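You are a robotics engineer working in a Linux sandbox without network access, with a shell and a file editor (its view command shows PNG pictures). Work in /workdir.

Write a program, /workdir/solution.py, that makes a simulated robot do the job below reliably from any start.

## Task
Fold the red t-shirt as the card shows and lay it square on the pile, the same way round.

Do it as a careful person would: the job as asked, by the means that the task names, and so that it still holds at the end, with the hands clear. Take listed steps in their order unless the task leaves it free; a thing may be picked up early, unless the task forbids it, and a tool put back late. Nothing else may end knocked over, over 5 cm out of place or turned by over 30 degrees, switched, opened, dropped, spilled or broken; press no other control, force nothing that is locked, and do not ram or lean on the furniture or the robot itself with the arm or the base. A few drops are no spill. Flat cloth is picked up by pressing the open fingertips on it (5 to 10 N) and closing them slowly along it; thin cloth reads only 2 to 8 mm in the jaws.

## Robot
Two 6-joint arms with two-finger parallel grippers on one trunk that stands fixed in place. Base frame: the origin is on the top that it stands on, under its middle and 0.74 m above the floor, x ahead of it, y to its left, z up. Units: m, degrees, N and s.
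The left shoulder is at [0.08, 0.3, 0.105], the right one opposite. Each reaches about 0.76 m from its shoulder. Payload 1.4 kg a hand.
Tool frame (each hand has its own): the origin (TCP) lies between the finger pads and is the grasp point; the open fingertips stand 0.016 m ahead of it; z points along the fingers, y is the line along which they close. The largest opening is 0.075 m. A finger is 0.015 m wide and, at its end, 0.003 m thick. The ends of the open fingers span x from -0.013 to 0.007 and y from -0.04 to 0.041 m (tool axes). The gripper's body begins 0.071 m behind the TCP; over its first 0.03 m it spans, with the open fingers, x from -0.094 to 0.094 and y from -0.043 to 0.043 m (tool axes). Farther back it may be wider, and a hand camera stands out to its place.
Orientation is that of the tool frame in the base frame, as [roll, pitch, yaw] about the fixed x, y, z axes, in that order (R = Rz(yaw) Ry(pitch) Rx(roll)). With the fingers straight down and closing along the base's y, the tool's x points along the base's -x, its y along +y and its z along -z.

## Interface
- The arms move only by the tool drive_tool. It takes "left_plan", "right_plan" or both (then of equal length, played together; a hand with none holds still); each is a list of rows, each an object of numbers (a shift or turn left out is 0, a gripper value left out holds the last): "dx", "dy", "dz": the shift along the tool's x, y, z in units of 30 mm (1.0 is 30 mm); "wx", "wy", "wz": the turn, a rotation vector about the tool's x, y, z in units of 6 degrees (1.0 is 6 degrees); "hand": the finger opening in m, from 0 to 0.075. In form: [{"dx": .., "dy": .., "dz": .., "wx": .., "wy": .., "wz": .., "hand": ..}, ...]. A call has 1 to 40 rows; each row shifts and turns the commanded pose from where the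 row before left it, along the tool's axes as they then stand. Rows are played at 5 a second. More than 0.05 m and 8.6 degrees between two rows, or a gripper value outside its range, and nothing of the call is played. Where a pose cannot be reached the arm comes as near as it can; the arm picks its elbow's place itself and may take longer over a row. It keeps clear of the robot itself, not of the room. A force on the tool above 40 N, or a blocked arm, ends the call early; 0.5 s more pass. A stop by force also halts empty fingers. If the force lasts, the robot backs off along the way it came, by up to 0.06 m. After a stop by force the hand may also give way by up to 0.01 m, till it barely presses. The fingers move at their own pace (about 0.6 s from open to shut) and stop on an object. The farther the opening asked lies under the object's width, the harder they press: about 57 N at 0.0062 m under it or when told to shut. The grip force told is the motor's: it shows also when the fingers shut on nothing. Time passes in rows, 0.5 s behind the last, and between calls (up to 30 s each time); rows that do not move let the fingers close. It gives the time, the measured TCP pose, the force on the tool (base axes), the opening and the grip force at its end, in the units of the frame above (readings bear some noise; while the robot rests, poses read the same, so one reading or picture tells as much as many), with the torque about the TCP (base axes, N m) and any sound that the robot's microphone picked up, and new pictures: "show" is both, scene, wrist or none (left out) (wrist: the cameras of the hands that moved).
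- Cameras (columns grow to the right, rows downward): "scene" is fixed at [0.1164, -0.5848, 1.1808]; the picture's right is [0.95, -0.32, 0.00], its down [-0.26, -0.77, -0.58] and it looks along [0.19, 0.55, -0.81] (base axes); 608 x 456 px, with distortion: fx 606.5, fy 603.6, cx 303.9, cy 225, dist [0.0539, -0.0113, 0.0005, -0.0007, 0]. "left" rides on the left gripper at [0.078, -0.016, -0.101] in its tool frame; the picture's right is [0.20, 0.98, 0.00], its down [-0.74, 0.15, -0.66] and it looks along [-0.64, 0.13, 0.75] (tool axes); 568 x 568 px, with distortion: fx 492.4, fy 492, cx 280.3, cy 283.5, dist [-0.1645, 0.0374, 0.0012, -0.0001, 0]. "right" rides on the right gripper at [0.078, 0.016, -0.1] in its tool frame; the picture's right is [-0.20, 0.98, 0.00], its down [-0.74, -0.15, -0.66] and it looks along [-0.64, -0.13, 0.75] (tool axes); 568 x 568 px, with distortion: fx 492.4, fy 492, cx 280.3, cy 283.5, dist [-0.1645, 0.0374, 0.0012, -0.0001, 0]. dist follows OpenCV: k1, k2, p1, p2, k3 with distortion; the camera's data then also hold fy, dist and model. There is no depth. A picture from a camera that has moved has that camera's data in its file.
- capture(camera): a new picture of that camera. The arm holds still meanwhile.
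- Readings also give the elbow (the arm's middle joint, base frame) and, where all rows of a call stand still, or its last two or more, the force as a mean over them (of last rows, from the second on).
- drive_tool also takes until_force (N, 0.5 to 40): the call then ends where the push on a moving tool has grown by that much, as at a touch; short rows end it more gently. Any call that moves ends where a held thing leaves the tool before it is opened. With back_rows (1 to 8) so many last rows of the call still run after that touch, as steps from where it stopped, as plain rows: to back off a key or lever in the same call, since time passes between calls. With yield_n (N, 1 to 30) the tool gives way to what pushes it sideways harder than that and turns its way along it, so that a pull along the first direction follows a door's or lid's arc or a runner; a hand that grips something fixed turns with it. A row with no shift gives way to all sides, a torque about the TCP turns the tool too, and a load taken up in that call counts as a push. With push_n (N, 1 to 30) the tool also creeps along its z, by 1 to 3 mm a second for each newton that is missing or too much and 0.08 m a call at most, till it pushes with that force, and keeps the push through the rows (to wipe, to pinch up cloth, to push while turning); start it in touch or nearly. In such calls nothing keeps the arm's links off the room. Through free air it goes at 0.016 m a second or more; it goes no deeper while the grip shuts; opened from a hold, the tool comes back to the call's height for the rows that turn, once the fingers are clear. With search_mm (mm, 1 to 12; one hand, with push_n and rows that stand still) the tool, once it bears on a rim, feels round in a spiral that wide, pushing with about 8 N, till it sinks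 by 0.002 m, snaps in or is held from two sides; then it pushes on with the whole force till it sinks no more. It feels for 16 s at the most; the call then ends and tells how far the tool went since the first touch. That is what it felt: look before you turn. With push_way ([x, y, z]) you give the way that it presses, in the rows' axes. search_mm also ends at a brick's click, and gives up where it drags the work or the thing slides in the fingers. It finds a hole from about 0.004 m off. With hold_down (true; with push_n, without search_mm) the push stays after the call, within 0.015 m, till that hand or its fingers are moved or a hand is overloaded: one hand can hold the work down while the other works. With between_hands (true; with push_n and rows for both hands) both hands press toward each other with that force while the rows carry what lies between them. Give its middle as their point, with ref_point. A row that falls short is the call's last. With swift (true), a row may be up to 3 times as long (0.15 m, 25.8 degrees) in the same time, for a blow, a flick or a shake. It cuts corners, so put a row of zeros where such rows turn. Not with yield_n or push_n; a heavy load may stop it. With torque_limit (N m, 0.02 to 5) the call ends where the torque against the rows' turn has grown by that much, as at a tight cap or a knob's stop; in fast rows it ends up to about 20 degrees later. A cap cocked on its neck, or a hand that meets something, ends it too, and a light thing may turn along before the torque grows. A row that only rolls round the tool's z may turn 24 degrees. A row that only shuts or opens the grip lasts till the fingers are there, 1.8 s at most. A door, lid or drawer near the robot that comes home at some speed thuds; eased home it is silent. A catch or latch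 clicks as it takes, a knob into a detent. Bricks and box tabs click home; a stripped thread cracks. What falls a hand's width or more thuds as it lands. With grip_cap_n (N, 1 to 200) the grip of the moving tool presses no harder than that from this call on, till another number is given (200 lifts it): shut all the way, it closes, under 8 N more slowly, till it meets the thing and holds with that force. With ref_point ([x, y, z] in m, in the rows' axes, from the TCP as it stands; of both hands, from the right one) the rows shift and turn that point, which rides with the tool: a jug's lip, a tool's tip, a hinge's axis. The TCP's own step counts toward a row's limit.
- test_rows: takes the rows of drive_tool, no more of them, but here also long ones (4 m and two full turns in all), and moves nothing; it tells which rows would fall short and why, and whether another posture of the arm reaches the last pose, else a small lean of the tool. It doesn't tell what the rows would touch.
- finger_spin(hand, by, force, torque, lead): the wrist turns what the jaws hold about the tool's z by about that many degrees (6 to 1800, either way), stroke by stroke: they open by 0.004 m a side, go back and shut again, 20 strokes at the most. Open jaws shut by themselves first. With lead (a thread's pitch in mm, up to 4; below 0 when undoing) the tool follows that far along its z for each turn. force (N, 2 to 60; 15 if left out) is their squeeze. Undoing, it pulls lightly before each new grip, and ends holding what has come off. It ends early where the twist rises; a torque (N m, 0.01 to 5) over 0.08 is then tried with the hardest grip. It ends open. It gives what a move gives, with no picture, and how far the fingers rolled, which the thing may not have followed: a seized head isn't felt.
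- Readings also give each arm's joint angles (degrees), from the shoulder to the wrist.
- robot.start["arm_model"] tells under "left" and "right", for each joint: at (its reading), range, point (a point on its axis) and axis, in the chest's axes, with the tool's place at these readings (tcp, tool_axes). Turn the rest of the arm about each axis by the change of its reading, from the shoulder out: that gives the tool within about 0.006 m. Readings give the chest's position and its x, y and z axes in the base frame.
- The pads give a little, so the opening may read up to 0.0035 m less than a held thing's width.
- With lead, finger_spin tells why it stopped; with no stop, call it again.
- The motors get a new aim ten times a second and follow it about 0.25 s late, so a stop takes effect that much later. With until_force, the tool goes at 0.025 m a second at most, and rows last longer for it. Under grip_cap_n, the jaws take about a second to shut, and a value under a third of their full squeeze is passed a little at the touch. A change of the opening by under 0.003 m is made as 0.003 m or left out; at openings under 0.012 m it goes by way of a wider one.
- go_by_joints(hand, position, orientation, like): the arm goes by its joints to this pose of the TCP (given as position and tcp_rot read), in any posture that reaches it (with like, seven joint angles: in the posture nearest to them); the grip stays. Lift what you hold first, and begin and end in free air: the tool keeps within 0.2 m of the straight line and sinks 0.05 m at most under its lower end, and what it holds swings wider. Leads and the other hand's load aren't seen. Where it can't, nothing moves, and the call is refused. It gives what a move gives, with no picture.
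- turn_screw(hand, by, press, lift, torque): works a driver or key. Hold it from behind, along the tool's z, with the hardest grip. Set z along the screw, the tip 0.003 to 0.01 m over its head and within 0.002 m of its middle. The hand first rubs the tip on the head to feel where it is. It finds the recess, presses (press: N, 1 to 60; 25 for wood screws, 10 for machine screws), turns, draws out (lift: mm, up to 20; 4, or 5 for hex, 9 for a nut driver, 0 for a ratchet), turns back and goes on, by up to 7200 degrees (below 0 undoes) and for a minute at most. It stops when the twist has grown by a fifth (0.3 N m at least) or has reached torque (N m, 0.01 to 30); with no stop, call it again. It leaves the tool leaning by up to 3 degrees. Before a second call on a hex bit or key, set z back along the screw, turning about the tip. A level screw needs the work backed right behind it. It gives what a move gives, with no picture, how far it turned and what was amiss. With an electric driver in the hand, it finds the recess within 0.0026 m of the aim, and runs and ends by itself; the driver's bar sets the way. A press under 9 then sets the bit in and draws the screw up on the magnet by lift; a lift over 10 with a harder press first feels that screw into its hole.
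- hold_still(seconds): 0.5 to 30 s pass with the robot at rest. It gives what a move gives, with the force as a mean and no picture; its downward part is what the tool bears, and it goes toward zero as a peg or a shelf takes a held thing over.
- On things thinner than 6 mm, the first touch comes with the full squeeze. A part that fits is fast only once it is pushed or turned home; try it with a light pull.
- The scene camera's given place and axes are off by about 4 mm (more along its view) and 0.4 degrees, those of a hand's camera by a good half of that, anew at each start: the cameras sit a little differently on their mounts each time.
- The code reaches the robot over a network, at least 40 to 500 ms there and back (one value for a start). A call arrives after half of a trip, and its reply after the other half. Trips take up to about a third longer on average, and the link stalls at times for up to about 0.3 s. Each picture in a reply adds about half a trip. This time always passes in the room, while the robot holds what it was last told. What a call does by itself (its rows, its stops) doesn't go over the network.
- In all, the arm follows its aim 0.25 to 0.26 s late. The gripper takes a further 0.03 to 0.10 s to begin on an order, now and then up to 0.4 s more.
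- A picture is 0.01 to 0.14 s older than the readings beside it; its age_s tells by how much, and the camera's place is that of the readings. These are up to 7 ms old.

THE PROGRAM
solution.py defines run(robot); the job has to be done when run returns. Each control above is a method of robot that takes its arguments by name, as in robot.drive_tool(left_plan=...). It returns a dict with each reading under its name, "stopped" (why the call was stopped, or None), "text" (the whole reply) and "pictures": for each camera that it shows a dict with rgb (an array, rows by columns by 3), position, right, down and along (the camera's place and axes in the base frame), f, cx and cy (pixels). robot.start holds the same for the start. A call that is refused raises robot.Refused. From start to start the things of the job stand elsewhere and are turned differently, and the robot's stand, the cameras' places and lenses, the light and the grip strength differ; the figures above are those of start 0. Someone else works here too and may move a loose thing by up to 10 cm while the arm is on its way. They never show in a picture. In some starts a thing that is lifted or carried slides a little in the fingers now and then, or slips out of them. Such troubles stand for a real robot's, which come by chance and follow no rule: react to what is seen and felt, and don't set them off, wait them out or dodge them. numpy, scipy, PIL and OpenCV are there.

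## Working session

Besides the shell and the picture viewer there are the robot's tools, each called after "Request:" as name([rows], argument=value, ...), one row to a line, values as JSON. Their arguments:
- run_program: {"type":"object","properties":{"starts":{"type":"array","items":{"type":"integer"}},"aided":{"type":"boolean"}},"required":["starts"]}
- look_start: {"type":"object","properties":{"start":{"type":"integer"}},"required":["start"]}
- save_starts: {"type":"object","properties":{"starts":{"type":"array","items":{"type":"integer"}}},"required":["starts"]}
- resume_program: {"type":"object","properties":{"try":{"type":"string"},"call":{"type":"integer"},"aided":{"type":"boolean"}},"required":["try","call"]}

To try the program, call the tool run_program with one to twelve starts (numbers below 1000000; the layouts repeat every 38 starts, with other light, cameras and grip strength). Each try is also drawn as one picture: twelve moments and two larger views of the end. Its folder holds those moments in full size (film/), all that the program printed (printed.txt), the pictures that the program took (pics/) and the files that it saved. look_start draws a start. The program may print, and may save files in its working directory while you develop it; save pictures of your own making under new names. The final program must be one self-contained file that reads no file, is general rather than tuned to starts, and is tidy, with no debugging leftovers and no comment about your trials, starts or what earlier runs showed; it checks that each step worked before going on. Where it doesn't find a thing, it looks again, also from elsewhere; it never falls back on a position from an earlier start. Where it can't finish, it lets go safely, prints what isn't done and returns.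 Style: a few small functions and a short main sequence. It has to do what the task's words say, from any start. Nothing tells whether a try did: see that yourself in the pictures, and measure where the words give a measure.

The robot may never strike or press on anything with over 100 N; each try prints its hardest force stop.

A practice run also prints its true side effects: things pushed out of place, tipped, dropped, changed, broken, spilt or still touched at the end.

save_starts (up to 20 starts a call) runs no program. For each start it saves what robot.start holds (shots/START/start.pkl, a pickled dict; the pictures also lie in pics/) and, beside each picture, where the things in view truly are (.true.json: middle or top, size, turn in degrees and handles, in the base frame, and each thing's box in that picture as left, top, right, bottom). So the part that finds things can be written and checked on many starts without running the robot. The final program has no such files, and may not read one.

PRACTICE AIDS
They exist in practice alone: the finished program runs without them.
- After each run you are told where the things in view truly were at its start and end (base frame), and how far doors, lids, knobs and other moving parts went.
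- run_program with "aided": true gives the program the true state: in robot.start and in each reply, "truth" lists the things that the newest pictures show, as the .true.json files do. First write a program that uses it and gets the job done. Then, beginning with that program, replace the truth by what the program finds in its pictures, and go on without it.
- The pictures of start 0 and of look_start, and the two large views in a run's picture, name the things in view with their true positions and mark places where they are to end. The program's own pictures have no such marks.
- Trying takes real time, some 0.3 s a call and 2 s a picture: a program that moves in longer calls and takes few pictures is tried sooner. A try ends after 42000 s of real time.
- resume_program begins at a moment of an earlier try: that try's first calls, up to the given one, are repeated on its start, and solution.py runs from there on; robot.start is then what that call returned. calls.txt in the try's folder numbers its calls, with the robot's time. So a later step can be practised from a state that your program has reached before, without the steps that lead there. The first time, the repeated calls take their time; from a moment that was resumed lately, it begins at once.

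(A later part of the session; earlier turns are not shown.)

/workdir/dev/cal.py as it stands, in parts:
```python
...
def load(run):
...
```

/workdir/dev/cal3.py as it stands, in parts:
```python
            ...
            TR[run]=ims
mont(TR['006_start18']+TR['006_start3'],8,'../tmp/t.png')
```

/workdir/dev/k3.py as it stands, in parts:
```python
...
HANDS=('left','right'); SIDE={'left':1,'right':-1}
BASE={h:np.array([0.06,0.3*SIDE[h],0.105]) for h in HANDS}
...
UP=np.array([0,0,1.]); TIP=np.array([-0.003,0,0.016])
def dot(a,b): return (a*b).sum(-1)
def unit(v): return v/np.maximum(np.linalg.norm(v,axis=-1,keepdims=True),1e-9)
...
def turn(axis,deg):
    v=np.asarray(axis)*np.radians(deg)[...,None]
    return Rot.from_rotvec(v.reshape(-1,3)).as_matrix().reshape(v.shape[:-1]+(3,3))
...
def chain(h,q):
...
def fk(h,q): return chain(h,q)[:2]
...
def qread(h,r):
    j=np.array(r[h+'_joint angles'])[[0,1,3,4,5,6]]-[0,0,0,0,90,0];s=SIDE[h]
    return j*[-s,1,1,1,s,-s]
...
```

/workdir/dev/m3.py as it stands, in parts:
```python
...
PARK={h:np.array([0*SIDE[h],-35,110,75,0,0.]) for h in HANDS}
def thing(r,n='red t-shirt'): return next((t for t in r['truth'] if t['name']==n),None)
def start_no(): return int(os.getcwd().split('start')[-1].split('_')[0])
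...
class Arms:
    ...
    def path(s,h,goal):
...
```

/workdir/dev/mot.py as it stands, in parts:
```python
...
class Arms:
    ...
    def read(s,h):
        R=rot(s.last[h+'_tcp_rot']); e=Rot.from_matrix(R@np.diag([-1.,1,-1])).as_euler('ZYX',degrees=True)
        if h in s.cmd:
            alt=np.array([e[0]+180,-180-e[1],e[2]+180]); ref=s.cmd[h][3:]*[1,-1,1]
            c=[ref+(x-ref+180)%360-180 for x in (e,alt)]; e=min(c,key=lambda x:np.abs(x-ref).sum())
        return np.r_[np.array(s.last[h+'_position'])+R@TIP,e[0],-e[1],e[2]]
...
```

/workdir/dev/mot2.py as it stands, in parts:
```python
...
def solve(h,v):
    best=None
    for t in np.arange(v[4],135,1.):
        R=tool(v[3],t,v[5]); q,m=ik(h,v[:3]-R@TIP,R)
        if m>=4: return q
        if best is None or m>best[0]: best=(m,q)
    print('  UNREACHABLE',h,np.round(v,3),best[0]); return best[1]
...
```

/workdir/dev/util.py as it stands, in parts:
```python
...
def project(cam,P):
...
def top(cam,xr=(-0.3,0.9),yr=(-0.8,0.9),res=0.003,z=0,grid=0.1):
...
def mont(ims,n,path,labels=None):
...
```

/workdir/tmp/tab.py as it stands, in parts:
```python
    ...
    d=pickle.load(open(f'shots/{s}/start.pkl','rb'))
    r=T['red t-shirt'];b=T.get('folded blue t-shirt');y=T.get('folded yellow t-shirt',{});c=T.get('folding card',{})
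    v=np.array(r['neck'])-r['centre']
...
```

```bash
cd /workdir; grep -n -m4 -B1 'stop' runs/008_start34/printed.txt | cut -c1-400; python3 - <<'E'
import pickle,sys
sys.path.insert(0,'/workdir/dev')
from k3 import *
from util import *
L=pickle.load(open('runs/008_start34/log.pkl','rb'))
for i,l in enumerate(L):
    if l[1]['stopped']:
        print(i,l[0],l[1]['text'][:1500]); k=i
        for j in (i-1,i): print([qread(h,L[j][1]).round() for h in HANDS])
ims=[L[j][1]['pictures'][h]['rgb'] for j in (k-1,k) for h in L[j][1]['pictures']]
mont(ims,2,'tmp/t.png')
E
```

```text
4-jump    t=35.2 real=1  l[410, -160, 120] err[1, 0, 10] F[-1, 0, -1] o0.0
5:overleft t=39.2 real=3 rows=16S l[410, 300, 30] err[0, 1, 30] F[2, 0, 1] o0.0 stops so far: 1, the hardest at 141 N stopped in row 16 (left hand): the force on the tool passed its limit at 141 N (the readings are from after the stop); the commanded pose is now the measured one
6:touchleft t=42.8 real=3  l[410, 301, 60] err[1, 0, 0] F[2, -1, 6] o0.0 stops so far: 1, the hardest at 141 N
7-touch left [0.41 0.3  0.  ] 42.8 [411.6 301.8  59.6] [1.6, -1.1, 6.2] [1.63, -0.28, 5.58]
8:up      t=43.6 real=1 rows=1 l[412, 302, 50] err[0, 0, 8] F[0, 0, 13] o0.0 stops so far: 1, the hardest at 141 N
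9:jump    t=44.6 real=1  l[410, 300, 120] err[0, 1, -5] F[-4, 0, -2] o0.0 stops so far: 1, the hardest at 141 N
20 overleft time_s: 39.2
left_position: [0.4069, 0.3015, 0.0757]
left_tcp_rot: [179.7, 1.8, -179.7]
left_contact_force: [2.4, -0.2, 0.9]
left_ft_torque: [-0.02, 0.04, 0.0]
left_opening: 0.0
left_grasp_force: 0.0
left_joint angles: [-0.1, 25.2, 0.0, 84.7, 68.3, 90.3, 0.1]
left_elbow: [0.192, 0.2999, 0.344]
right_position: [0.2287, -0.3013, 0.2146]
right_tcp_rot: [180.0, 30.2, 180.0]
right_contact_force: [-0.4, -0.4, -0.3]
right_ft_torque: [0.01, 0.0, 0.0]
right_opening: 0.075
right_grasp_force: 0.1
right_joint angles: [-0.6, -35.5, 0.0, 109.7, 75.6, 89.7, -0.5]
right_elbow: [-0.0729, -0.299, 0.32]
left joints allow a turn about the tool's z of: [120.0, -120.0]
chest position: [0.0, 0.0001, 0.1051]
chest axes: [[1.0, 0.0, 0.0], [0.0, 1.0, 0.0], [0.0, 0.0, 1.0]]
stops so far: 1, the hardest at 141 N
stopped in row 16 (left hand): the force on the tool passed its limit at 141 N (the readings are from after the stop); the commanded pose is now the measured one
[array([-53.,  48.,  39.,  56.,  -0.,  -0.]), array([ -1., -36., 110.,  76.,   0.,  -0.])]
[array([ 0., 25., 85., 68.,  0., -0.]), array([ -1., -36., 110.,  76.,   0.,  -0.])]
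```

View /workdir/runs/008_start34/film.png

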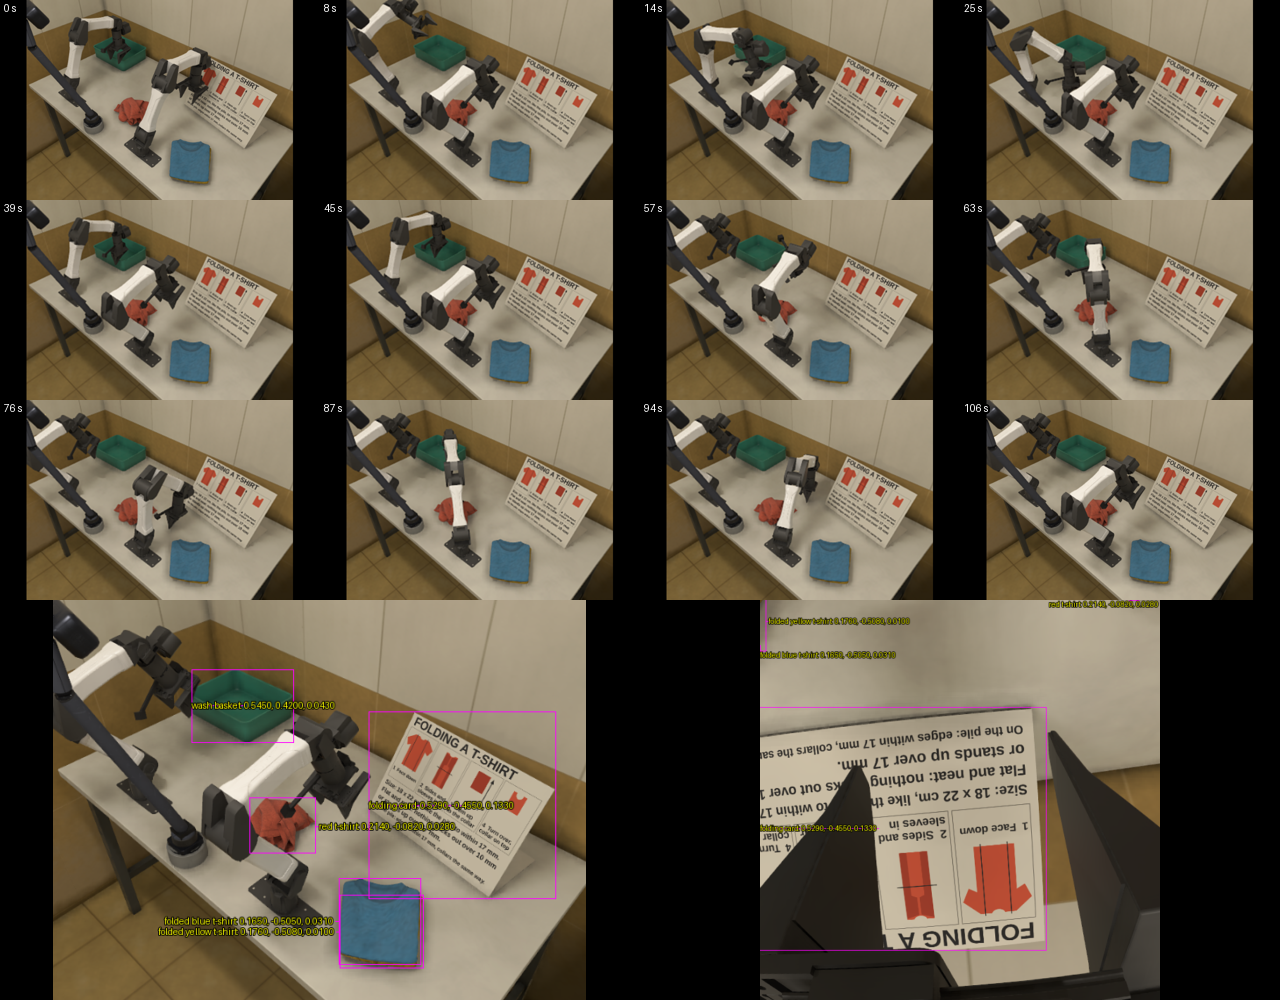

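```bash
cd /workdir/dev; cat > c4.py <<'E'
from k3 import *
from util import *
import sys
def norm(c,uv):
    K=np.array([[c['f'],0,c['cx']],[0,c['fy'],c['cy']],[0,0,1]])
    x=cv2.undistortPointsIter(uv.reshape(-1,1,2).astype(np.float64),K,np.array(c['dist']),None,None,(3,20,1e-9)).reshape(-1,2)
    return np.c_[x,np.ones(len(x))]
sift=cv2.SIFT_create(1500,contrastThreshold=0.012)
def feats(c):
    rgb=c['rgb'];dark=(cv2.blur(rgb,(5,5)).max(2)<70).astype(np.uint8)
    n,lab=cv2.connectedComponents(dark);m=np.isin(lab,[k for k in set(lab[-1]) if k]).astype(np.uint8)
    g=cv2.createCLAHE(3,(6,6)).apply(cv2.GaussianBlur(rgb[...,0],(0,0),0.8))
    k,d=sift.detectAndCompute(g,255*(1-cv2.dilate(m,np.ones((15,15)))))
    return norm(c,np.array([a.pt for a in k])),np.sqrt(d/d.sum(1,keepdims=True))
def load(run):
    L=pickle.load(open(f'../runs/{run}/log.pkl','rb'));V=[];T=[]
    for tag,r,way in L:
        for h in HANDS:
            if tag=='touch'+h and abs(fk(h,qread(h,r))[0][2])<0.015: T.append(dict(h=h,q=qread(h,r),F=r[h+'_mean force']))
            if h in r['pictures'] and tag!='park':
                c=r['pictures'][h];R=Rot.from_euler('xyz',r[h+'_tcp_rot'],degrees=True).as_matrix();p=np.array(r[h+'_position'])+R@TIP
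                V.append(dict(h=h,tag=tag[:3],c=c,q=qread(h,r),way=way[h],p=p,R=R,cp=R.T@(c['position']-p),cR=R.T@np.array([c['right'],c['down'],c['along']]).T))
    F=[feats(v['c']) for v in V];M=[]
    for i in range(len(V)):
        for j in range(i):
            S=F[i][1]@F[j][1].T;k=S.argmax(1);two=np.partition(S,-2,1)[:,-2:];ok=((1-two[:,1])<0.6*(1-two[:,0]))&(S.argmax(0)[k]==np.arange(len(k)))
            a,b=F[i][0][ok],F[j][0][k[ok]];mv=np.linalg.norm(a-b,axis=1)>0.01;a,b=a[mv],b[mv]
            if len(a)<12: continue
            E,k=cv2.findEssentialMat(a[:,:2],b[:,:2],np.eye(3),cv2.RANSAC,0.999,0.002)
            k=k.ravel()>0
            if k.sum()>=12 and k.mean()>0.5:
                s=np.random.default_rng(0).permutation(np.nonzero(k)[0])[:50];M.append((i,j,a[s],b[s]))
    return V,M,T
if __name__=='__main__':
  for s in (0,4,15,26,28,7,34,12):
    t=time.time();V,M,T=load(f'008_start{s}');pickle.dump((V,M,T),open(f'../tmp/008_{s}.pkl','wb'))
    print(s,len(V),len(M),len(T),np.bincount([x for m in M for x in m[:2]]),sum(V[m[0]]['h']!=V[m[1]]['h'] for m in M),round(time.time()-t))
    print('  fk err',np.round(np.percentile([np.linalg.norm(fk(v['h'],v['q'])[0]-v['p'])*1000 for v in V],[50,100]),1),np.round(V[0]['cp'],4),np.round(np.std([v['cp'] for v in V if v['h']=='left'],0),4))
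E
python3 c4.py
```

```text
0 30 112 8 [15  7  9  5 12  8  9  9 11 12  5  1  5  2  1 11 10  7  7 16  5  9  8  8
  6 11  4  5  6] 35 9
  fk err [0.6 1.4] [ 0.0802 -0.0156 -0.1155] [0.0001 0.0002 0.0001]
4 30 93 8 [12  4  6  6 11  7 10  8  9  7  9  0  4  5  3  4  2  8  5  9  9  7  5  6
  7  8  4  7  1  3] 21 9
  fk err [0.6 1.2] [ 0.0802 -0.0153 -0.1159] [0.0002 0.0001 0.0002]
15 30 133 8 [14 14  5 11 13 11  8  8 12 10  5  0  1  0  6 15  9 11 13 16 12 13 10 15
  9  9  6  4  6] 42 9
  fk err [0.5 1.3] [ 0.0799 -0.0156 -0.1157] [0.0002 0.0001 0.0002]
26 30 103 7 [ 9  7  0  6 15 12 14 13 13 14 14  0  2  0  0 10  0  0  0 15 14 12 10  6
  8 12] 43 6
  fk err [0.6 1.4] [ 0.0797 -0.0155 -0.1155] [0.0001 0.0001 0.0001]
28 30 127 8 [13  5  3  4  7  6  7  9 14  7 10  9  8  9  8 13 10 10  7 12  6  9  9  9
  9  9  8  8  8  8] 37 10
  fk err [0.5 1.3] [ 0.0797 -0.0153 -0.1154] [0.0002 0.0002 0.0001]
7 30 98 8 [12 13  9 12  9 10 13 11 16 13  7  1  5  1  3  5  6  3  3 10  6  2  5  4
  7  8  1  0  1] 27 9
  fk err [0.6 1.4] [ 0.0801 -0.0158 -0.1158] [0.0002 0.0002 0.0002]
34 30 102 6 [10  9  0  7 11  7 13  9 11 11  9  0  3  0  0 19  8  4  4 17 11  8  7 10
  6 10] 28 7
  fk err [0.5 1.4] [ 0.0798 -0.0156 -0.1157] [0.0001 0.0002 0.0001]
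12 30 129 8 [12 12  8 12 11  9 10  8 14  8  5  0  6  5  0 13 11  5 13 18 10 10  9 11
  9  9  4  4  6  6] 34 8
  fk err [0.5 1.2] [ 0.0801 -0.0152 -0.1155] [0.0002 0.0002 0.0001]
```

```bash
cd /workdir/dev; cat > c5.py <<'E'
from k3 import *
import pickle,sys
from scipy.optimize import least_squares
np.set_printoptions(precision=2,suppress=True,linewidth=170)
def torques(h,q):
    p,R,(s,e,f,w,n,t)=chain(h,q);g=np.array([0,0,-9.81]);z=R[...,2]
    ms=[(1.2,s+0.8*(e-s)),(0.8,e+0.7*(f-e)),(0.4,w-0.04*n),(0.35,w+0.03*z),(0.6,w+0.085*z+0.015*R[...,0])]
    ax=[(BASE[h],UP,0),(s,t,0),(e,t,1),(f,t,2),(w,n,3),(w,z,4)]
    return np.stack([sum(dot(np.cross(c-o,m*g),a) for m,c in ms[k:]) for o,a,k in ax],-1)
class D:
    def __init__(s,n,keep=None):
        V,M,T=pickle.load(open(f'../tmp/008_{n}.pkl','rb'));s.V=V;s.T=T
        if keep: M=[m for m in M if keep(V,m[0]) and keep(V,m[1])]
        s.I=np.concatenate([[m[0]]*len(m[2]) for m in M]);s.J=np.concatenate([[m[1]]*len(m[2]) for m in M]);s.a=np.concatenate([m[2] for m in M]);s.b=np.concatenate([m[3] for m in M])
        s.G={}
        for h in HANDS:
            k=[i for i,v in enumerate(V) if v['h']==h];q=np.array([V[i]['q'] for i in k]);p0,R0=fk(h,q)
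            # reported camera relative to model tool
            cp=np.einsum('nji,nj->ni',R0,np.array([V[i]['c']['position'] for i in k])-p0);cR=np.swapaxes(R0,1,2)@np.array([V[i]['R']@V[i]['cR'] for i in k])
            tq=np.array([t['q'] for t in T if t['h']==h])
            s.G[h]=(k,q,cp,cR,torques(h,q),np.array([V[i]['way'] for i in k]),tq,torques(h,tq))
# per arm: off6 camrot3 campos3 basetilt2 basepos3 =17 ; global: comp6 sign6 way6 basecomp2
def pose(h,q,tau,way,x,g):
    sg=np.array([SIDE[h],1,1,1,SIDE[h],SIDE[h]])
    p,R=fk(h,q+x[:6]+g[:6]*tau+g[6:12]*np.tanh(tau/0.05)+g[12:18]*way)
    a=np.radians(q[:,0]);m=tau[:,1]
    B=turn(np.stack([x[12]-g[18]*m*np.sin(a),x[13]+g[19]*m*np.cos(a),0*a],-1),np.ones(len(a)));o=BASE[h]*[1,1,0]
    return o+x[14:17]/1000+np.einsum('nij,nj->ni',B,p-o),B@R
def low(p,R): return p[:,2]-np.minimum(-0.003*np.abs(R[:,2,0]),0)*0+np.minimum(-0.003*R[:,2,0],0.003*R[:,2,0])
def resid(d,x,g):
    P=np.zeros((len(d.V),3));A=np.zeros((len(d.V),3,3));tz=[]
    for n,h in enumerate(HANDS):
        k,q,cp,cR,tau,way,tq,tt=d.G[h];y=x[17*n:17*n+17]
        p,R=pose(h,q,tau,way,y,g);P[k]=p+np.einsum('nij,nj->ni',R,cp+y[9:12]/1000);A[k]=R@cR@turn(y[6:9],1)
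        tz.append(low(*pose(h,tq,tt,0*tq,y,g))*1000)
    t=unit(P[d.J]-P[d.I]);a=np.einsum('nij,nj->ni',A[d.I],d.a);b=np.einsum('nij,nj->ni',A[d.J],d.b)
    na,nb=np.cross(t,a),np.cross(t,b)
    return dot(na,b)/np.sqrt(dot(na,na)+dot(nb,nb)+1e-4)*490,np.concatenate(tz)
if __name__=='__main__':
  for n in (0,4,15,26,28,7,34,12):
    d=D(n);x=np.zeros(54)
    print('start',n,'none',np.percentile(np.abs(resid(d,x[:34],x[34:])[0]),[50,90]))
    for name,pa,pg in (('off',[3]*6+[.25]*3+[2]*3+[1e-3]*5,[1e-3]*20),('glob',[3]*6+[.25]*3+[2]*3+[1e-3]*5,[.5]*18+[1e-3]*2),('all',[3]*6+[.25]*3+[2]*3+[1]*2+[3]*3,[.5]*20)):
        sc=np.r_[pa,pa,pg]
        def f(y):
            x=y*sc;e,tz=resid(d,x[:34],x[34:]);return np.r_[np.sign(e)*np.sqrt(np.log1p(e*e))*0.7,tz*0.0,y]
        y=least_squares(f,x/sc*(name!='off'),max_nfev=15).x;x=y*sc;e,tz=resid(d,x[:34],x[34:])
        print(' ',name,np.percentile(np.abs(e),[50,90]),'touch',tz.round(1))
        if name!='off': print('     L',x[:17]);print('     R',x[17:34]);print('     G',x[34:])
E
time python3 c5.py
```

```text
start 0 none [ 4.11 17.62]
  off [0.78 2.4 ] touch [ -7.4 -12.1  -9.4  -8.4  -4.8  -9.2  -8.4  -4.6]
  glob [0.51 1.71] touch [ -8.8 -12.9 -10.2  -9.2  -7.2  -9.5  -9.9  -6.5]
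     L [ 0.37 -1.01  6.09 -2.38  0.28 -4.14  0.3  -0.07 -0.09  0.34 -0.66 -5.38 -0.    0.   -0.    0.    0.  ]
     R [-0.03  0.13  4.17 -0.94  0.92  0.43  0.64 -0.08 -0.02  1.76  0.7   2.09 -0.   -0.    0.   -0.   -0.  ]
     G [ 0.    0.05 -0.6   0.65 -0.81  0.04 -0.    0.34  0.28  0.46  0.    0.36 -0.1  -0.02 -0.11 -0.09 -0.1  -0.13  0.   -0.  ]
  all [0.48 1.53] touch [-5.8 -8.  -7.4 -6.9 -4.3 -6.5 -6.7 -4.5]
     L [-0.52 -0.51  3.97 -1.9   0.19 -4.35  0.23 -0.13 -0.17  0.42 -0.37 -3.57 -0.07  0.19  0.81  0.33  0.07]
     R [-0.34  0.25  2.81 -0.46  0.82  0.55  0.64 -0.07 -0.02  1.31  0.93 -0.11 -0.21 -0.04 -0.81 -0.33 -0.07]
     G [-0.    0.2  -0.43  0.61 -0.86  0.03  0.    0.12  0.19  0.64 -0.    0.33 -0.08 -0.02 -0.09 -0.09 -0.06 -0.18 -0.12 -0.18]
start 4 none [ 2.52 11.85]
  off [0.69 2.11] touch [ 1.8 -4.8  1.1 -2.5 -1.  -4.2 -1.8 -5.1]
  glob [0.45 1.2 ] touch [ 0.7 -7.  -1.1 -4.1 -1.9 -4.5 -1.7 -4.9]
     L [ 1.6   0.55  0.36  1.85  0.08  1.34 -0.19  0.01  0.07  2.16 -1.3  -0.92  0.   -0.    0.   -0.   -0.  ]
     R [ 1.84  0.43  0.21 -2.32  0.07 -1.85 -0.06 -0.16 -0.14 -4.23 -1.36  0.55 -0.    0.   -0.    0.    0.  ]
     G [-0.    0.06 -0.09  0.55 -0.72 -0.05 -0.    0.02  0.02  0.19  0.03 -0.01 -0.12 -0.09 -0.06 -0.08 -0.07 -0.07 -0.    0.  ]
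  all [0.4  1.15] touch [-0.6 -7.6 -3.1 -5.3 -3.7 -2.2  0.3 -4.1]
     L [ 1.78  0.63  0.11  1.52  0.02  1.49 -0.23 -0.01  0.06  1.77 -1.24 -1.63  0.27 -0.26  0.04 -1.99  0.12]
     R [ 1.73 -0.88  1.08 -2.89  0.02 -2.19 -0.26 -0.19 -0.14 -1.09 -1.27  1.38 -0.23  0.24 -0.04  1.99 -0.12]
     G [-0.   -0.02  0.01  0.48 -0.35 -0.06  0.    0.04  0.03  0.29  0.03 -0.09 -0.14 -0.08 -0.06 -0.06 -0.1  -0.06  0.07  0.08]
start 15 none [ 6.18 25.67]
  off [0.59 2.06] touch [-3.2 -5.9 -6.4 -6.3 -4.1 -9.  -9.1 -8.1]
  glob [0.31 0.86] touch [-0.1 -3.  -3.4 -3.7  1.9 -3.7 -3.1 -2.6]
     L [ 0.23  1.3  -2.56 -0.14  2.88 -1.58 -0.03 -0.14 -0.21  4.25  1.29 -1.72  0.   -0.    0.   -0.   -0.  ]
     R [ 1.88  1.54 -3.62 -2.39 -1.25 -2.73 -0.16  0.05  0.02  2.8   0.54 -1.29  0.    0.   -0.    0.    0.  ]
     G [-0.    0.    0.41 -0.25 -0.18  0.06 -0.   -0.11 -0.17  1.65 -0.03 -0.2  -0.15 -0.02 -0.01 -0.04 -0.1  -0.11  0.    0.  ]
  all [0.29 0.81] touch [ 0.9 -3.1 -1.6 -2.   3.4  0.6  0.5  1.3]
     L [ 0.34  0.95 -2.24  0.12  2.84 -1.56  0.01 -0.11 -0.17  3.42  1.16 -2.11  0.17 -0.46  0.29 -0.99 -0.49]
     R [ 2.01  0.72 -3.08 -2.35 -1.37 -2.7  -0.17 -0.01 -0.07  2.67  1.06  0.2   0.44  0.09 -0.29  0.99  0.48]
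     G [ 0.   -0.02  0.41 -0.2  -0.31  0.04  0.   -0.01 -0.15  1.39 -0.05 -0.13 -0.15 -0.03 -0.01 -0.05 -0.1  -0.09  0.06  0.02]
start 26 none [ 5.31 14.97]
  off [0.56 1.46] touch [-5.1 -2.4 -6.2  1.3  6.6 -1.4  3.4]
  glob [0.3  0.78] touch [ 3.   0.5 -1.4  2.6  8.5  0.7  6.1]
     L [ 0.44  0.85 -1.45  1.94  0.1  -3.32 -0.04  0.08 -0.01  0.13  0.18  1.97 -0.   -0.    0.    0.   -0.  ]
     R [ 0.24 -0.88  0.57 -1.51  0.37 -2.02  0.11  0.02  0.08 -1.94 -2.39  0.66  0.    0.   -0.   -0.    0.  ]
     G [ 0.    0.   -0.02 -0.02 -0.71 -0.01 -0.    0.37 -0.02  0.01 -0.07  0.14 -0.12 -0.06 -0.03 -0.01 -0.1  -0.09  0.   -0.  ]
  all [0.24 0.68] touch [ 1.2 -1.5 -2.7  4.   9.9  0.9  7. ]
     L [ 0.62  0.88 -1.32  1.51  0.32 -3.45  0.11  0.02 -0.09 -1.49  1.16 -0.22 -0.01  0.31 -0.28 -1.23 -0.7 ]
     R [ 0.8  -0.33  0.25 -1.86  0.3  -2.14  0.03  0.03  0.09 -1.86 -2.22  1.54  0.6   0.32  0.28  1.23  0.7 ]
     G [ 0.    0.2  -0.02  0.3  -0.48  0.01 -0.    0.36 -0.03 -0.01 -0.06  0.09 -0.13 -0.06 -0.02 -0.01 -0.08 -0.1  -0.18 -0.23]
start 28 none [ 7.07 33.3 ]
  off [0.67 2.22] touch [-11.3 -11.4 -10.8 -11.3  -3.7  -4.   -4.2  -4.2]
  glob [0.53 1.68] touch [-4.2 -4.3 -3.7 -4.2 -3.7 -4.1 -4.3 -4.3]
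     L [-1.74  0.04  1.2  -2.93 -1.62 -1.82 -0.16 -0.18 -0.11  1.89 -1.68 -1.09 -0.   -0.    0.    0.    0.  ]
     R [-3.03  1.42 -0.19  5.45  1.19 -0.6  -0.06 -0.14 -0.03  2.27 -1.59  1.13  0.    0.   -0.   -0.   -0.  ]
     G [-0.    0.05 -0.27 -0.07 -0.37  0.05  0.    0.04  0.03 -0.25 -0.13  0.48 -0.11 -0.02 -0.05 -0.07 -0.05 -0.12 -0.    0.  ]
  all [0.4  1.34] touch [ 1.   0.9  1.4  1.  -1.  -1.4 -1.5 -1.6]
     L [-1.88  1.47 -1.85 -2.32 -1.51 -1.62 -0.04 -0.08 -0.02  0.23 -1.45 -0.34 -1.33 -0.01 -1.36 -0.77 -0.26]
     R [-2.94  1.56 -3.28  6.23  1.37 -0.23  0.05 -0.2  -0.1   0.56 -1.28 -0.36 -1.02  0.2   1.36  0.77  0.26]
     G [-0.    0.44  0.08  0.13 -0.78  0.07  0.    0.08 -0.14 -0.27 -0.03  0.33 -0.12  0.02  0.02 -0.05 -0.05 -0.08 -0.42 -0.42]
start 7 none [ 6.88 27.65]
  off [0.55 1.5 ] touch [ 0.8  1.1  2.   1.   0.2  1.  -2.5  1.2]
  glob [0.35 1.05] touch [ 0.2 -1.   0.6 -0.  -1.2 -0.1 -3.5  0.1]
     L [ 0.2  -0.03  0.48  0.39  1.19 -8.73  0.31  0.07  0.02  2.44 -2.36  0.15 -0.   -0.   -0.    0.    0.  ]
     R [ 0.31  0.88 -0.41 -0.4   0.34  0.23  0.25  0.05  0.11  2.21 -1.56 -3.33  0.    0.    0.   -0.   -0.  ]
     G [-0.    0.03  0.01  0.49 -1.32  0.04 -0.    0.02  0.    0.34 -0.01  0.37 -0.11 -0.01 -0.06 -0.04 -0.05 -0.08  0.   -0.  ]
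  all [0.34 1.  ] touch [-1.3 -4.2 -2.4 -2.2 -2.  -0.1 -3.7 -0.3]
     L [ 0.05  0.44  0.44  0.64  1.19 -8.7   0.33  0.03 -0.01  1.56 -2.11  0.36  0.   -0.15  0.04  0.6  -0.42]
     R [ 0.55  0.42  0.34 -0.81  0.36  0.52  0.22 -0.    0.05  0.87 -1.22 -1.79  0.09  0.36 -0.04 -0.6   0.42]
     G [-0.    0.17 -0.04  0.6  -1.33  0.06  0.    0.02  0.02  0.16  0.01  0.29 -0.11 -0.04 -0.07 -0.06 -0.05 -0.08 -0.11 -0.16]
start 34 none [ 5.62 15.87]
  off [0.56 1.93] touch [ -0.3  -3.9  -5.8  -6.7 -10.6  -8.7]
  glob [0.38 1.07] touch [ -4.3  -6.9  -8.9  -8.7 -11.4  -9.8]
     L [-2.58 -0.69  2.89 -4.73  0.37 -2.55 -0.06 -0.   -0.1  -1.04  2.02  2.48 -0.    0.   -0.    0.    0.  ]
     R [-2.35 -0.71  4.74 -0.1   0.42 -0.84 -0.06  0.17  0.15 -2.19 -0.15 -0.09 -0.   -0.    0.   -0.   -0.  ]
     G [ 0.    0.1  -0.34  0.63 -0.52  0.04  0.    0.09  0.21  2.68 -0.03 -0.   -0.18 -0.04 -0.06 -0.04 -0.17 -0.06  0.   -0.  ]
  all [0.33 1.01] touch [-0.5  2.7 -0.8  0.9 -0.8 -1.7]
     L [-2.53 -0.47  1.25 -3.13  0.44 -2.55 -0.15  0.04 -0.08 -1.31  1.89  1.81 -0.42  0.34 -0.6  -0.63  1.29]
     R [-2.11  0.05  0.66  2.99  0.54 -0.6   0.02  0.2   0.16 -2.87 -0.1  -0.43 -0.96 -0.3   0.6   0.63 -1.29]
     G [-0.    0.28 -0.02  0.42 -0.48  0.02 -0.    0.08  0.05  1.34 -0.03 -0.07 -0.17 -0.02 -0.05 -0.02 -0.14 -0.06 -0.22 -0.3 ]
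start 12 none [ 3.54 13.98]
  off [0.65 1.86] touch [ -8.7 -10.8 -11.   -8.8  -7.9  -9.6 -10.4  -8.6]
  glob [0.33 0.99] touch [-4.2 -7.5 -7.5 -4.3 -0.5 -2.6 -3.2 -1. ]
     L [ 0.61 -1.37  1.74 -0.22 -1.14 -1.19  0.04 -0.02  0.05  4.6  -1.49 -5.58 -0.    0.   -0.    0.    0.  ]
     R [-0.16 -1.19  0.74 -0.25  1.98  0.69 -0.21  0.12 -0.1   3.59  2.98 -3.98 -0.   -0.    0.   -0.   -0.  ]
     G [ 0.    0.08 -0.06  0.47 -0.93  0.   -0.    0.93  0.07  0.92 -0.06  0.1  -0.17 -0.05 -0.02 -0.07 -0.12 -0.05  0.   -0.  ]
  all [0.25 0.75] touch [-0.4 -0.7 -1.5 -0.3  3.4 -1.3 -1.1  2.4]
     L [ 0.12 -0.94 -1.56  1.39 -0.89 -1.38  0.15  0.01  0.08  2.67 -1.55 -3.36 -0.65  0.96  0.56 -2.65  0.12]
     R [-0.16 -0.19 -2.76  1.45  1.77  0.76 -0.06  0.11 -0.03  2.1   2.09 -4.76 -0.1   0.44 -0.56  2.65 -0.12]
     G [-0.    0.44  0.36  0.41 -1.49  0.01 -0.    0.64 -0.12  0.2   0.01  0.1  -0.16 -0.06 -0.03 -0.03 -0.08 -0.06 -0.36 -0.42]
real	0m21.865s
user	0m42.847s
sys	0m0.124s
```

```bash
cd /workdir/dev; cat > c6.py <<'E'
from c5 import *
NS=(0,4,15,26,28,7,34,12);DS=[D(n) for n in NS]
def pooled(pa,pg,tw=3,own=None,its=12,show=True):
    sc=np.r_[pa,pa,own if own is not None else [1e-4]*20];pg=np.array(pg);Y=np.zeros((len(DS),54));g=np.zeros(20)
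    def f(d,y,g):
        x=y*sc;e,tz=resid(d,x[:34],g*pg+x[34:]);return np.r_[e,tz]
    for it in range(its):
        S=np.eye(20);b=-g.copy();keep=[];tot=[];TZ=[];cost=g@g
        for d,y in zip(DS,Y):
            r=f(d,y,g);nt=len(d.T);c=max(0.5,8/2**it)
            w=np.r_[0.5/np.sqrt(1+(r[:-nt]/c)**2),[tw]*nt]
            J=np.array([(f(d,y+1e-3*e,g)-r)/1e-3 if s>1e-3 else 0*r for e,s in zip(np.eye(54),sc)]).T*w[:,None];K=np.array([(f(d,y,g+1e-3*e)-r)/1e-3 if s>1e-3 else 0*r for e,s in zip(np.eye(20),pg)]).T*w[:,None]
            H=np.linalg.inv(J.T@J+np.eye(54));u=-J.T@(r*w)-y;C=J.T@K
            S+=K.T@K-C.T@H@C;b+=-K.T@(r*w)-C.T@H@u;keep.append((H,u,C));tot.append(np.percentile(np.abs(r[:-nt]),[50,90]));TZ.append(r[-nt:]);cost+=y@y+0.0625*np.log1p((r[:-nt]/.5)**2).sum()+tw**2*(r[-nt:]**2).sum()
        dg=np.linalg.solve(S,b);g+=dg
        for y,(H,u,C) in zip(Y,keep): y+=H@(u-C@dg)
    print('cost',cost,'res',np.mean(tot,0),'touch rms',np.sqrt(np.mean(np.concatenate(TZ)**2)));print('G',(g*pg))
    X=Y*sc
    if show:
        for x in X: print(x[:17][sc[:17]>1e-3],'|',x[17:34][sc[:17]>1e-3],'|',x[34:][sc[34:]>1e-3])
    return X,g*pg
if __name__=='__main__':
    pooled([2,1,1,3,2,3]+[.25]*3+[2]*3+[1e-4]*5,[.5]*20,tw=1.5)
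    pooled([2,1,1,3,2,3]+[.25]*3+[2]*3+[1e-4]*5,[.5]*20,tw=1.5,own=[1e-4,.1,.1,.3,.5,1e-4,1e-4,.3,.3,1,.3,.3]+[1e-4]*8)
E
time python3 c6.py
```

```text
cost 1919.5642597383517 res [0.46 1.51] touch rms 0.6309467171035665
G [ 0.    0.21  0.16  0.44 -0.8   0.07  0.    0.29 -0.37  0.2  -0.01  0.04 -0.14 -0.05 -0.04 -0.03 -0.07 -0.08 -0.13 -0.2 ]
[-0.42 -1.12  1.03 -0.73  0.19 -4.24  0.1  -0.02 -0.02 -0.36 -0.87 -2.98] | [-0.12 -0.28  0.01  0.53  0.96  0.41  0.3  -0.07 -0.1   2.79  1.35  1.64] | []
[ 1.76 -0.31  0.16  1.79 -0.32  1.48 -0.36 -0.05 -0.03  1.87 -0.29 -1.07] | [ 1.99 -0.42 -0.34 -1.94  0.06 -1.97 -0.1  -0.15 -0.14 -2.15 -0.66 -1.69] | []
[-0.02 -0.1  -0.71  0.56  3.05 -1.75  0.22 -0.15 -0.22  3.43  1.1   0.4 ] | [ 1.81 -0.38 -0.86 -2.08 -1.33 -2.83  0.16 -0.05 -0.08  0.95  0.6   0.23] | []
[ 0.74 -0.5  -0.14  0.17  0.34 -3.79 -0.    0.05 -0.03  0.15  0.47  0.06] | [ 0.95 -0.28 -0.57 -2.15  0.26 -2.25  0.12  0.04  0.11 -1.83 -2.41  2.62] | []
[-1.77 -0.11 -1.1  -3.08 -1.62 -0.97 -0.2  -0.14 -0.07  0.07 -1.22  3.88] | [-3.03 -0.24  0.    3.22  1.42 -0.17  0.01 -0.27 -0.19 -0.24 -1.06  2.64] | []
[-0.05 -0.59  0.21  0.53  1.25 -8.61  0.24  0.04  0.04  1.11 -2.22 -0.58] | [ 0.51 -0.13 -0.29 -0.71  0.4   0.44  0.18 -0.03  0.02  0.17 -0.99 -2.43] | []
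[-2.44 -0.72  0.09 -1.47  0.14 -2.73 -0.12  0.06 -0.03 -1.33  1.63  0.46] | [-1.87 -0.24  0.61  3.9   0.39 -0.52  0.12  0.29  0.25 -1.96 -0.29 -1.58] | []
[ 0.51 -0.78  0.45  0.83 -1.02 -1.11  0.09  0.01  0.07  3.46 -1.58 -4.6 ] | [ 0.13 -0.46 -0.04  0.2   1.67  0.84 -0.15  0.09 -0.03  3.48  2.8  -4.39] | []
cost 1754.2911190635855 res [0.41 1.31] touch rms 0.5904044963348326
G [ 0.    0.22  0.09  0.4  -0.65  0.05  0.    0.2  -0.21  0.39 -0.02  0.08 -0.15 -0.05 -0.03 -0.03 -0.08 -0.08 -0.13 -0.22]
[-0.29 -0.49  0.36  0.15  0.09 -4.22  0.05 -0.    0.    0.39 -1.05 -2.81] | [-0.22 -0.06  0.08  0.95  0.95  0.4   0.36 -0.1  -0.12  2.89  1.41  0.88] | [-0.01  0.01 -0.09 -0.15 -0.09  0.04 -0.58  0.    0.07]
[ 1.81 -0.67  0.69  1.35 -0.1   1.5  -0.26 -0.08 -0.06  1.2  -0.23 -1.39] | [ 2.07 -0.78  0.15 -2.39 -0.05 -2.04 -0.08 -0.17 -0.13 -3.   -1.29 -1.75] | [ 0.03 -0.02  0.25 -0.13 -0.04  0.08 -0.06  0.09 -0.06]
[ 0.13  0.44 -0.61 -0.91  3.1  -1.54  0.21 -0.21 -0.3   3.18  1.76 -0.05] | [ 1.81  0.2  -0.81 -3.62 -1.42 -2.91  0.13  0.01 -0.02  1.22  0.23 -0.1 ] | [-0.01  0.05 -0.03  0.41 -0.37 -0.13  1.19 -0.   -0.14]
[ 0.59 -0.11 -0.12  0.53  0.33 -3.7  -0.01  0.02 -0.05  0.14  0.67 -0.19] | [ 0.86 -0.05 -0.32 -1.79  0.32 -2.13  0.09  0.    0.07 -1.15 -2.16  1.85] | [-0.03 -0.04 -0.09  0.05  0.17 -0.04 -0.29 -0.05  0.06]
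[-2.07 -0.31 -0.61 -2.32 -1.64 -1.94 -0.07 -0.2  -0.13  0.54 -1.42  0.16] | [-2.87  0.11 -0.55  5.17  1.34 -0.44 -0.02 -0.23 -0.15  0.67 -1.08  1.22] | [ 0.03 -0.07 -0.17  0.1  -0.02 -0.1  -0.93 -0.11  0.21]
[ 0.03 -0.37  0.28 -0.47  1.24 -8.62  0.24  0.   -0.    0.93 -2.    0.03] | [ 0.4   0.21 -0.36 -1.54  0.33  0.37  0.17 -0.05 -0.    0.23 -0.91 -1.88] | [-0.02  0.    0.11 -0.1  -0.01 -0.01  0.68  0.04  0.11]
[-2.48 -0.5   0.19 -3.41  0.28 -2.68 -0.09  0.05 -0.05 -1.36  1.74  0.24] | [-1.85 -0.08  0.76  1.83  0.42 -0.51 -0.09  0.22  0.18 -1.69  0.19  0.03] | [-0.   -0.03 -0.1  -0.08 -0.07  0.09  1.94  0.01 -0.2 ]
[ 0.37 -1.46  0.27  0.86 -1.05 -1.26  0.18  0.04  0.1   3.27 -1.82 -3.68] | [ 0.14 -1.16 -0.22  0.3   1.78  0.81 -0.08  0.04 -0.08  3.1   2.88 -3.64] | [ 0.02  0.1   0.26 -0.74  0.51  0.   -0.38  0.02 -0.04]
real	0m11.203s
user	0m21.705s
sys	0m0.263s
```

```bash
cd /workdir/dev; cat > c7.py <<'E'
from c6 import *
from util import *
X,g=pooled([2,.4,.4,3,2,3]+[.25]*3+[2]*3+[1e-4]*5,[.5]*20,tw=1.5,show=False)
Lay=pickle.load(open('../tmp/layouts.pkl','rb'));ims=[]
def cams(d,x,g):
    out={}
    for n,h in enumerate(HANDS):
        k,q,cp,cR,tau,way,tq,tt=d.G[h];y=x[17*n:17*n+17]
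        p,R=pose(h,q,tau,way,y,g);P=p+np.einsum('nij,nj->ni',R,cp+y[9:12]/1000);A=R@cR@turn(y[6:9],1)
        for i,a,b in zip(k,P,A): out[i]={**d.V[i]['c'],'position':a,'right':b[:,0],'down':b[:,1],'along':b[:,2]}
    return out
for n,d,x in zip(NS,DS,X):
    C=cams(d,x,g);p=Lay[n]['red t-shirt']['own_corners'][2];row=[]
    for h in HANDS:
        for i in [i for i,v in enumerate(d.V) if v['h']==h and v['tag']!='ove'][:11]:
            uv=project(C[i],p)
            if 20<uv[0]<548 and 20<uv[1]<330:
                im=top(C[i],(p[0]-.03,p[0]+.03),(p[1]-.03,p[1]+.03),0.0004,0.003,0)[:150,:150].copy();cv2.drawMarker(im,(75,75),(0,255,0),0,10);cv2.putText(im,h[0]+d.V[i]['tag'],(2,145),0,.4,(255,255,255));row.append(im)
    row=row[:4]+row[4:][-6:];ims+=row+[row[0]*0]*(10-len(row))
mont(ims,10,'../tmp/t.png')
E
python3 c7.py
```

```text
cost 1945.0440144845577 res [0.46 1.52] touch rms 0.6746511510080262
G [ 0.    0.22  0.16  0.42 -0.78  0.07  0.    0.27 -0.61  0.15 -0.01  0.04 -0.14 -0.05 -0.04 -0.03 -0.07 -0.09 -0.14 -0.21]
```

View /workdir/tmp/t.png

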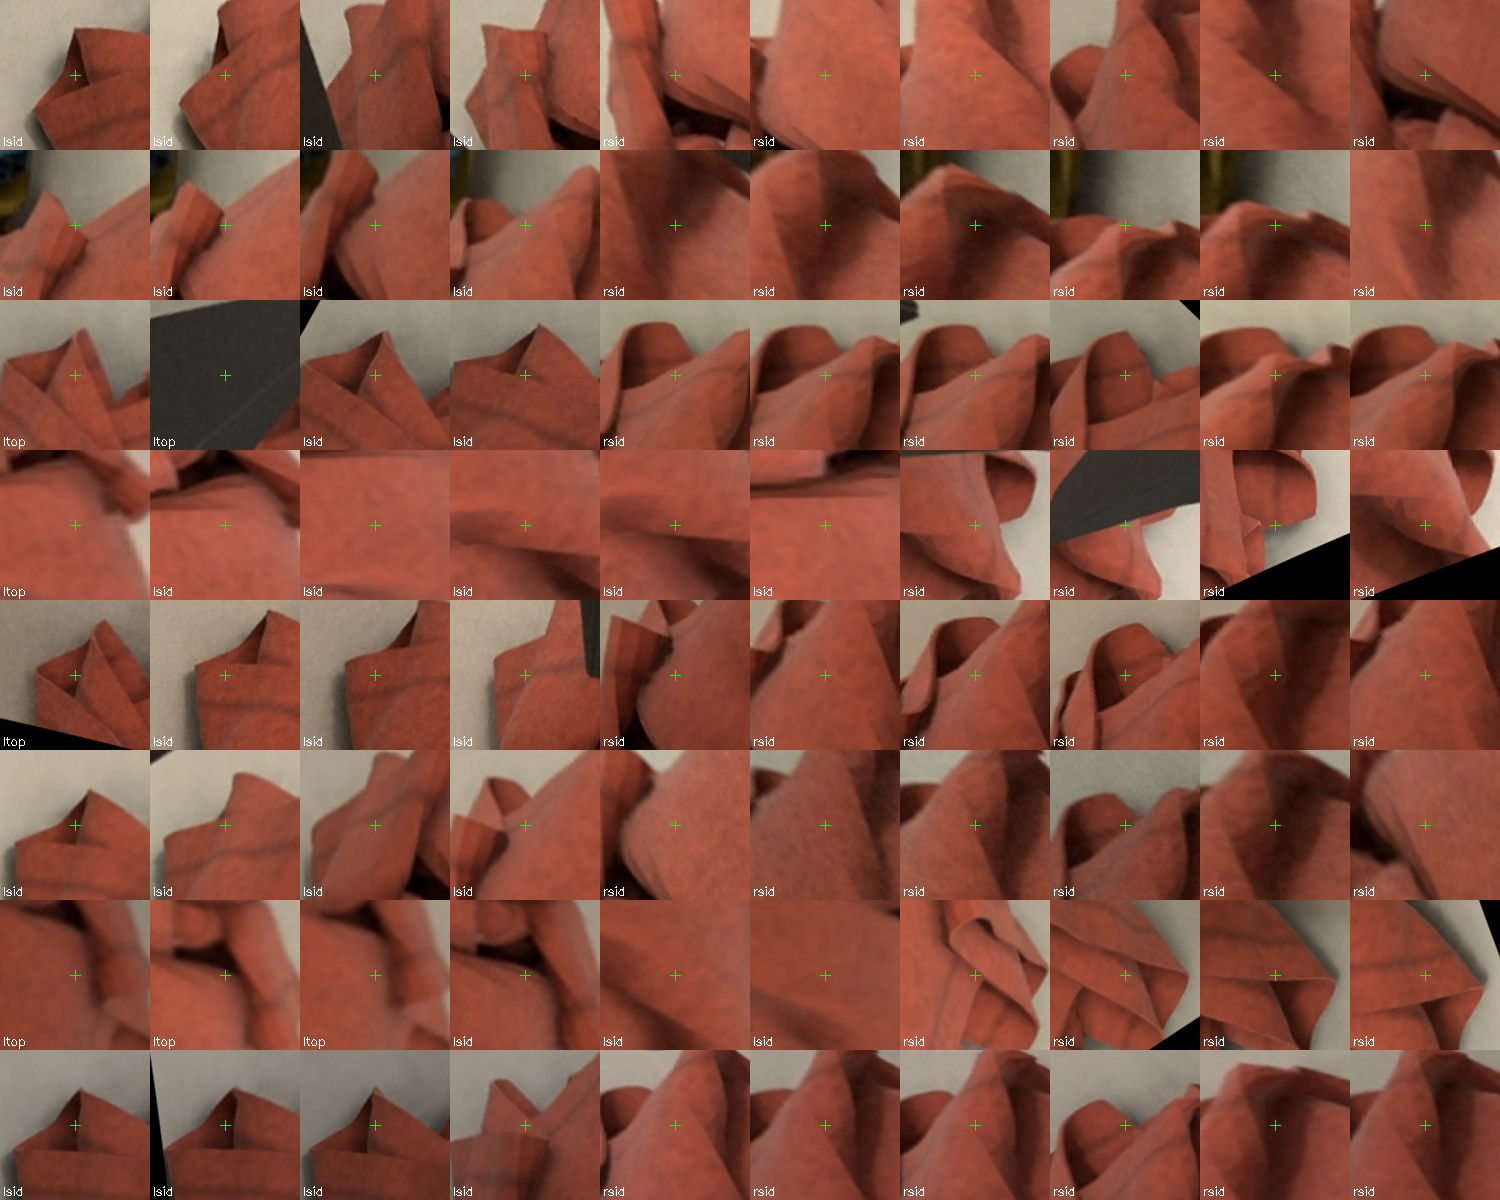

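```bash
cd /workdir/dev; cat > c8.py <<'E'
exec(open('c7.py').read().split('for n,d,x in zip')[0])
for n,d,x in zip(NS,DS,X):
    C=cams(d,x,g);t=Lay[n]['folded blue t-shirt'];p=np.array(t['centre']);row=[]
    for P,z,rad in ((p,0.04,.16),(np.array([.06,.22,0]),.004,.05),(np.array([.06,-.22,0]),.004,.05)):
        sc=[]
        for i,v in enumerate(d.V):
            uv=project(C[i],[P[0],P[1],z]);sc.append(-C[i]['along'][2]*0+unit(C[i]['position']-P)[2] if 15<uv[0]<553 and 15<uv[1]<300 else -1)
        for i in np.argsort(sc)[::-1][:2]:
            if sc[i]<0: row.append(np.zeros((200,200,3),np.uint8));continue
            r=rad/100;im=top(C[i],(P[0]-rad,P[0]+rad),(P[1]-rad,P[1]+rad),r,z,0)[:200,:200].copy()
            if rad>.1:
                Q=np.array([[a*.189/2,b*.229/2,0] for a,b in((1,1),(1,-1),(-1,-1),(-1,1))])@turn(UP,t['yaw']).T
                cv2.polylines(im,[np.round(100-Q[:,1::-1]/r).astype(int)],True,(0,255,0))
            else:
                im=np.clip(im*1.8,0,255).astype(np.uint8)
                for a in range(0,200,20):
                    for b in range(0,200,20): im[a,b]=(0,255,0)
            cv2.putText(im,str(n)+d.V[i]['h'][0]+d.V[i]['tag'],(2,195),0,.4,(255,255,0));row.append(im)
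    ims+=row
mont(ims,6,'../tmp/t.png')
E
python3 c8.py
```

```text
cost 1945.0440144845577 res [0.46 1.52] touch rms 0.6746511510080262
G [ 0.    0.22  0.16  0.42 -0.78  0.07  0.    0.27 -0.61  0.15 -0.01  0.04 -0.14 -0.05 -0.04 -0.03 -0.07 -0.09 -0.14 -0.21]
```

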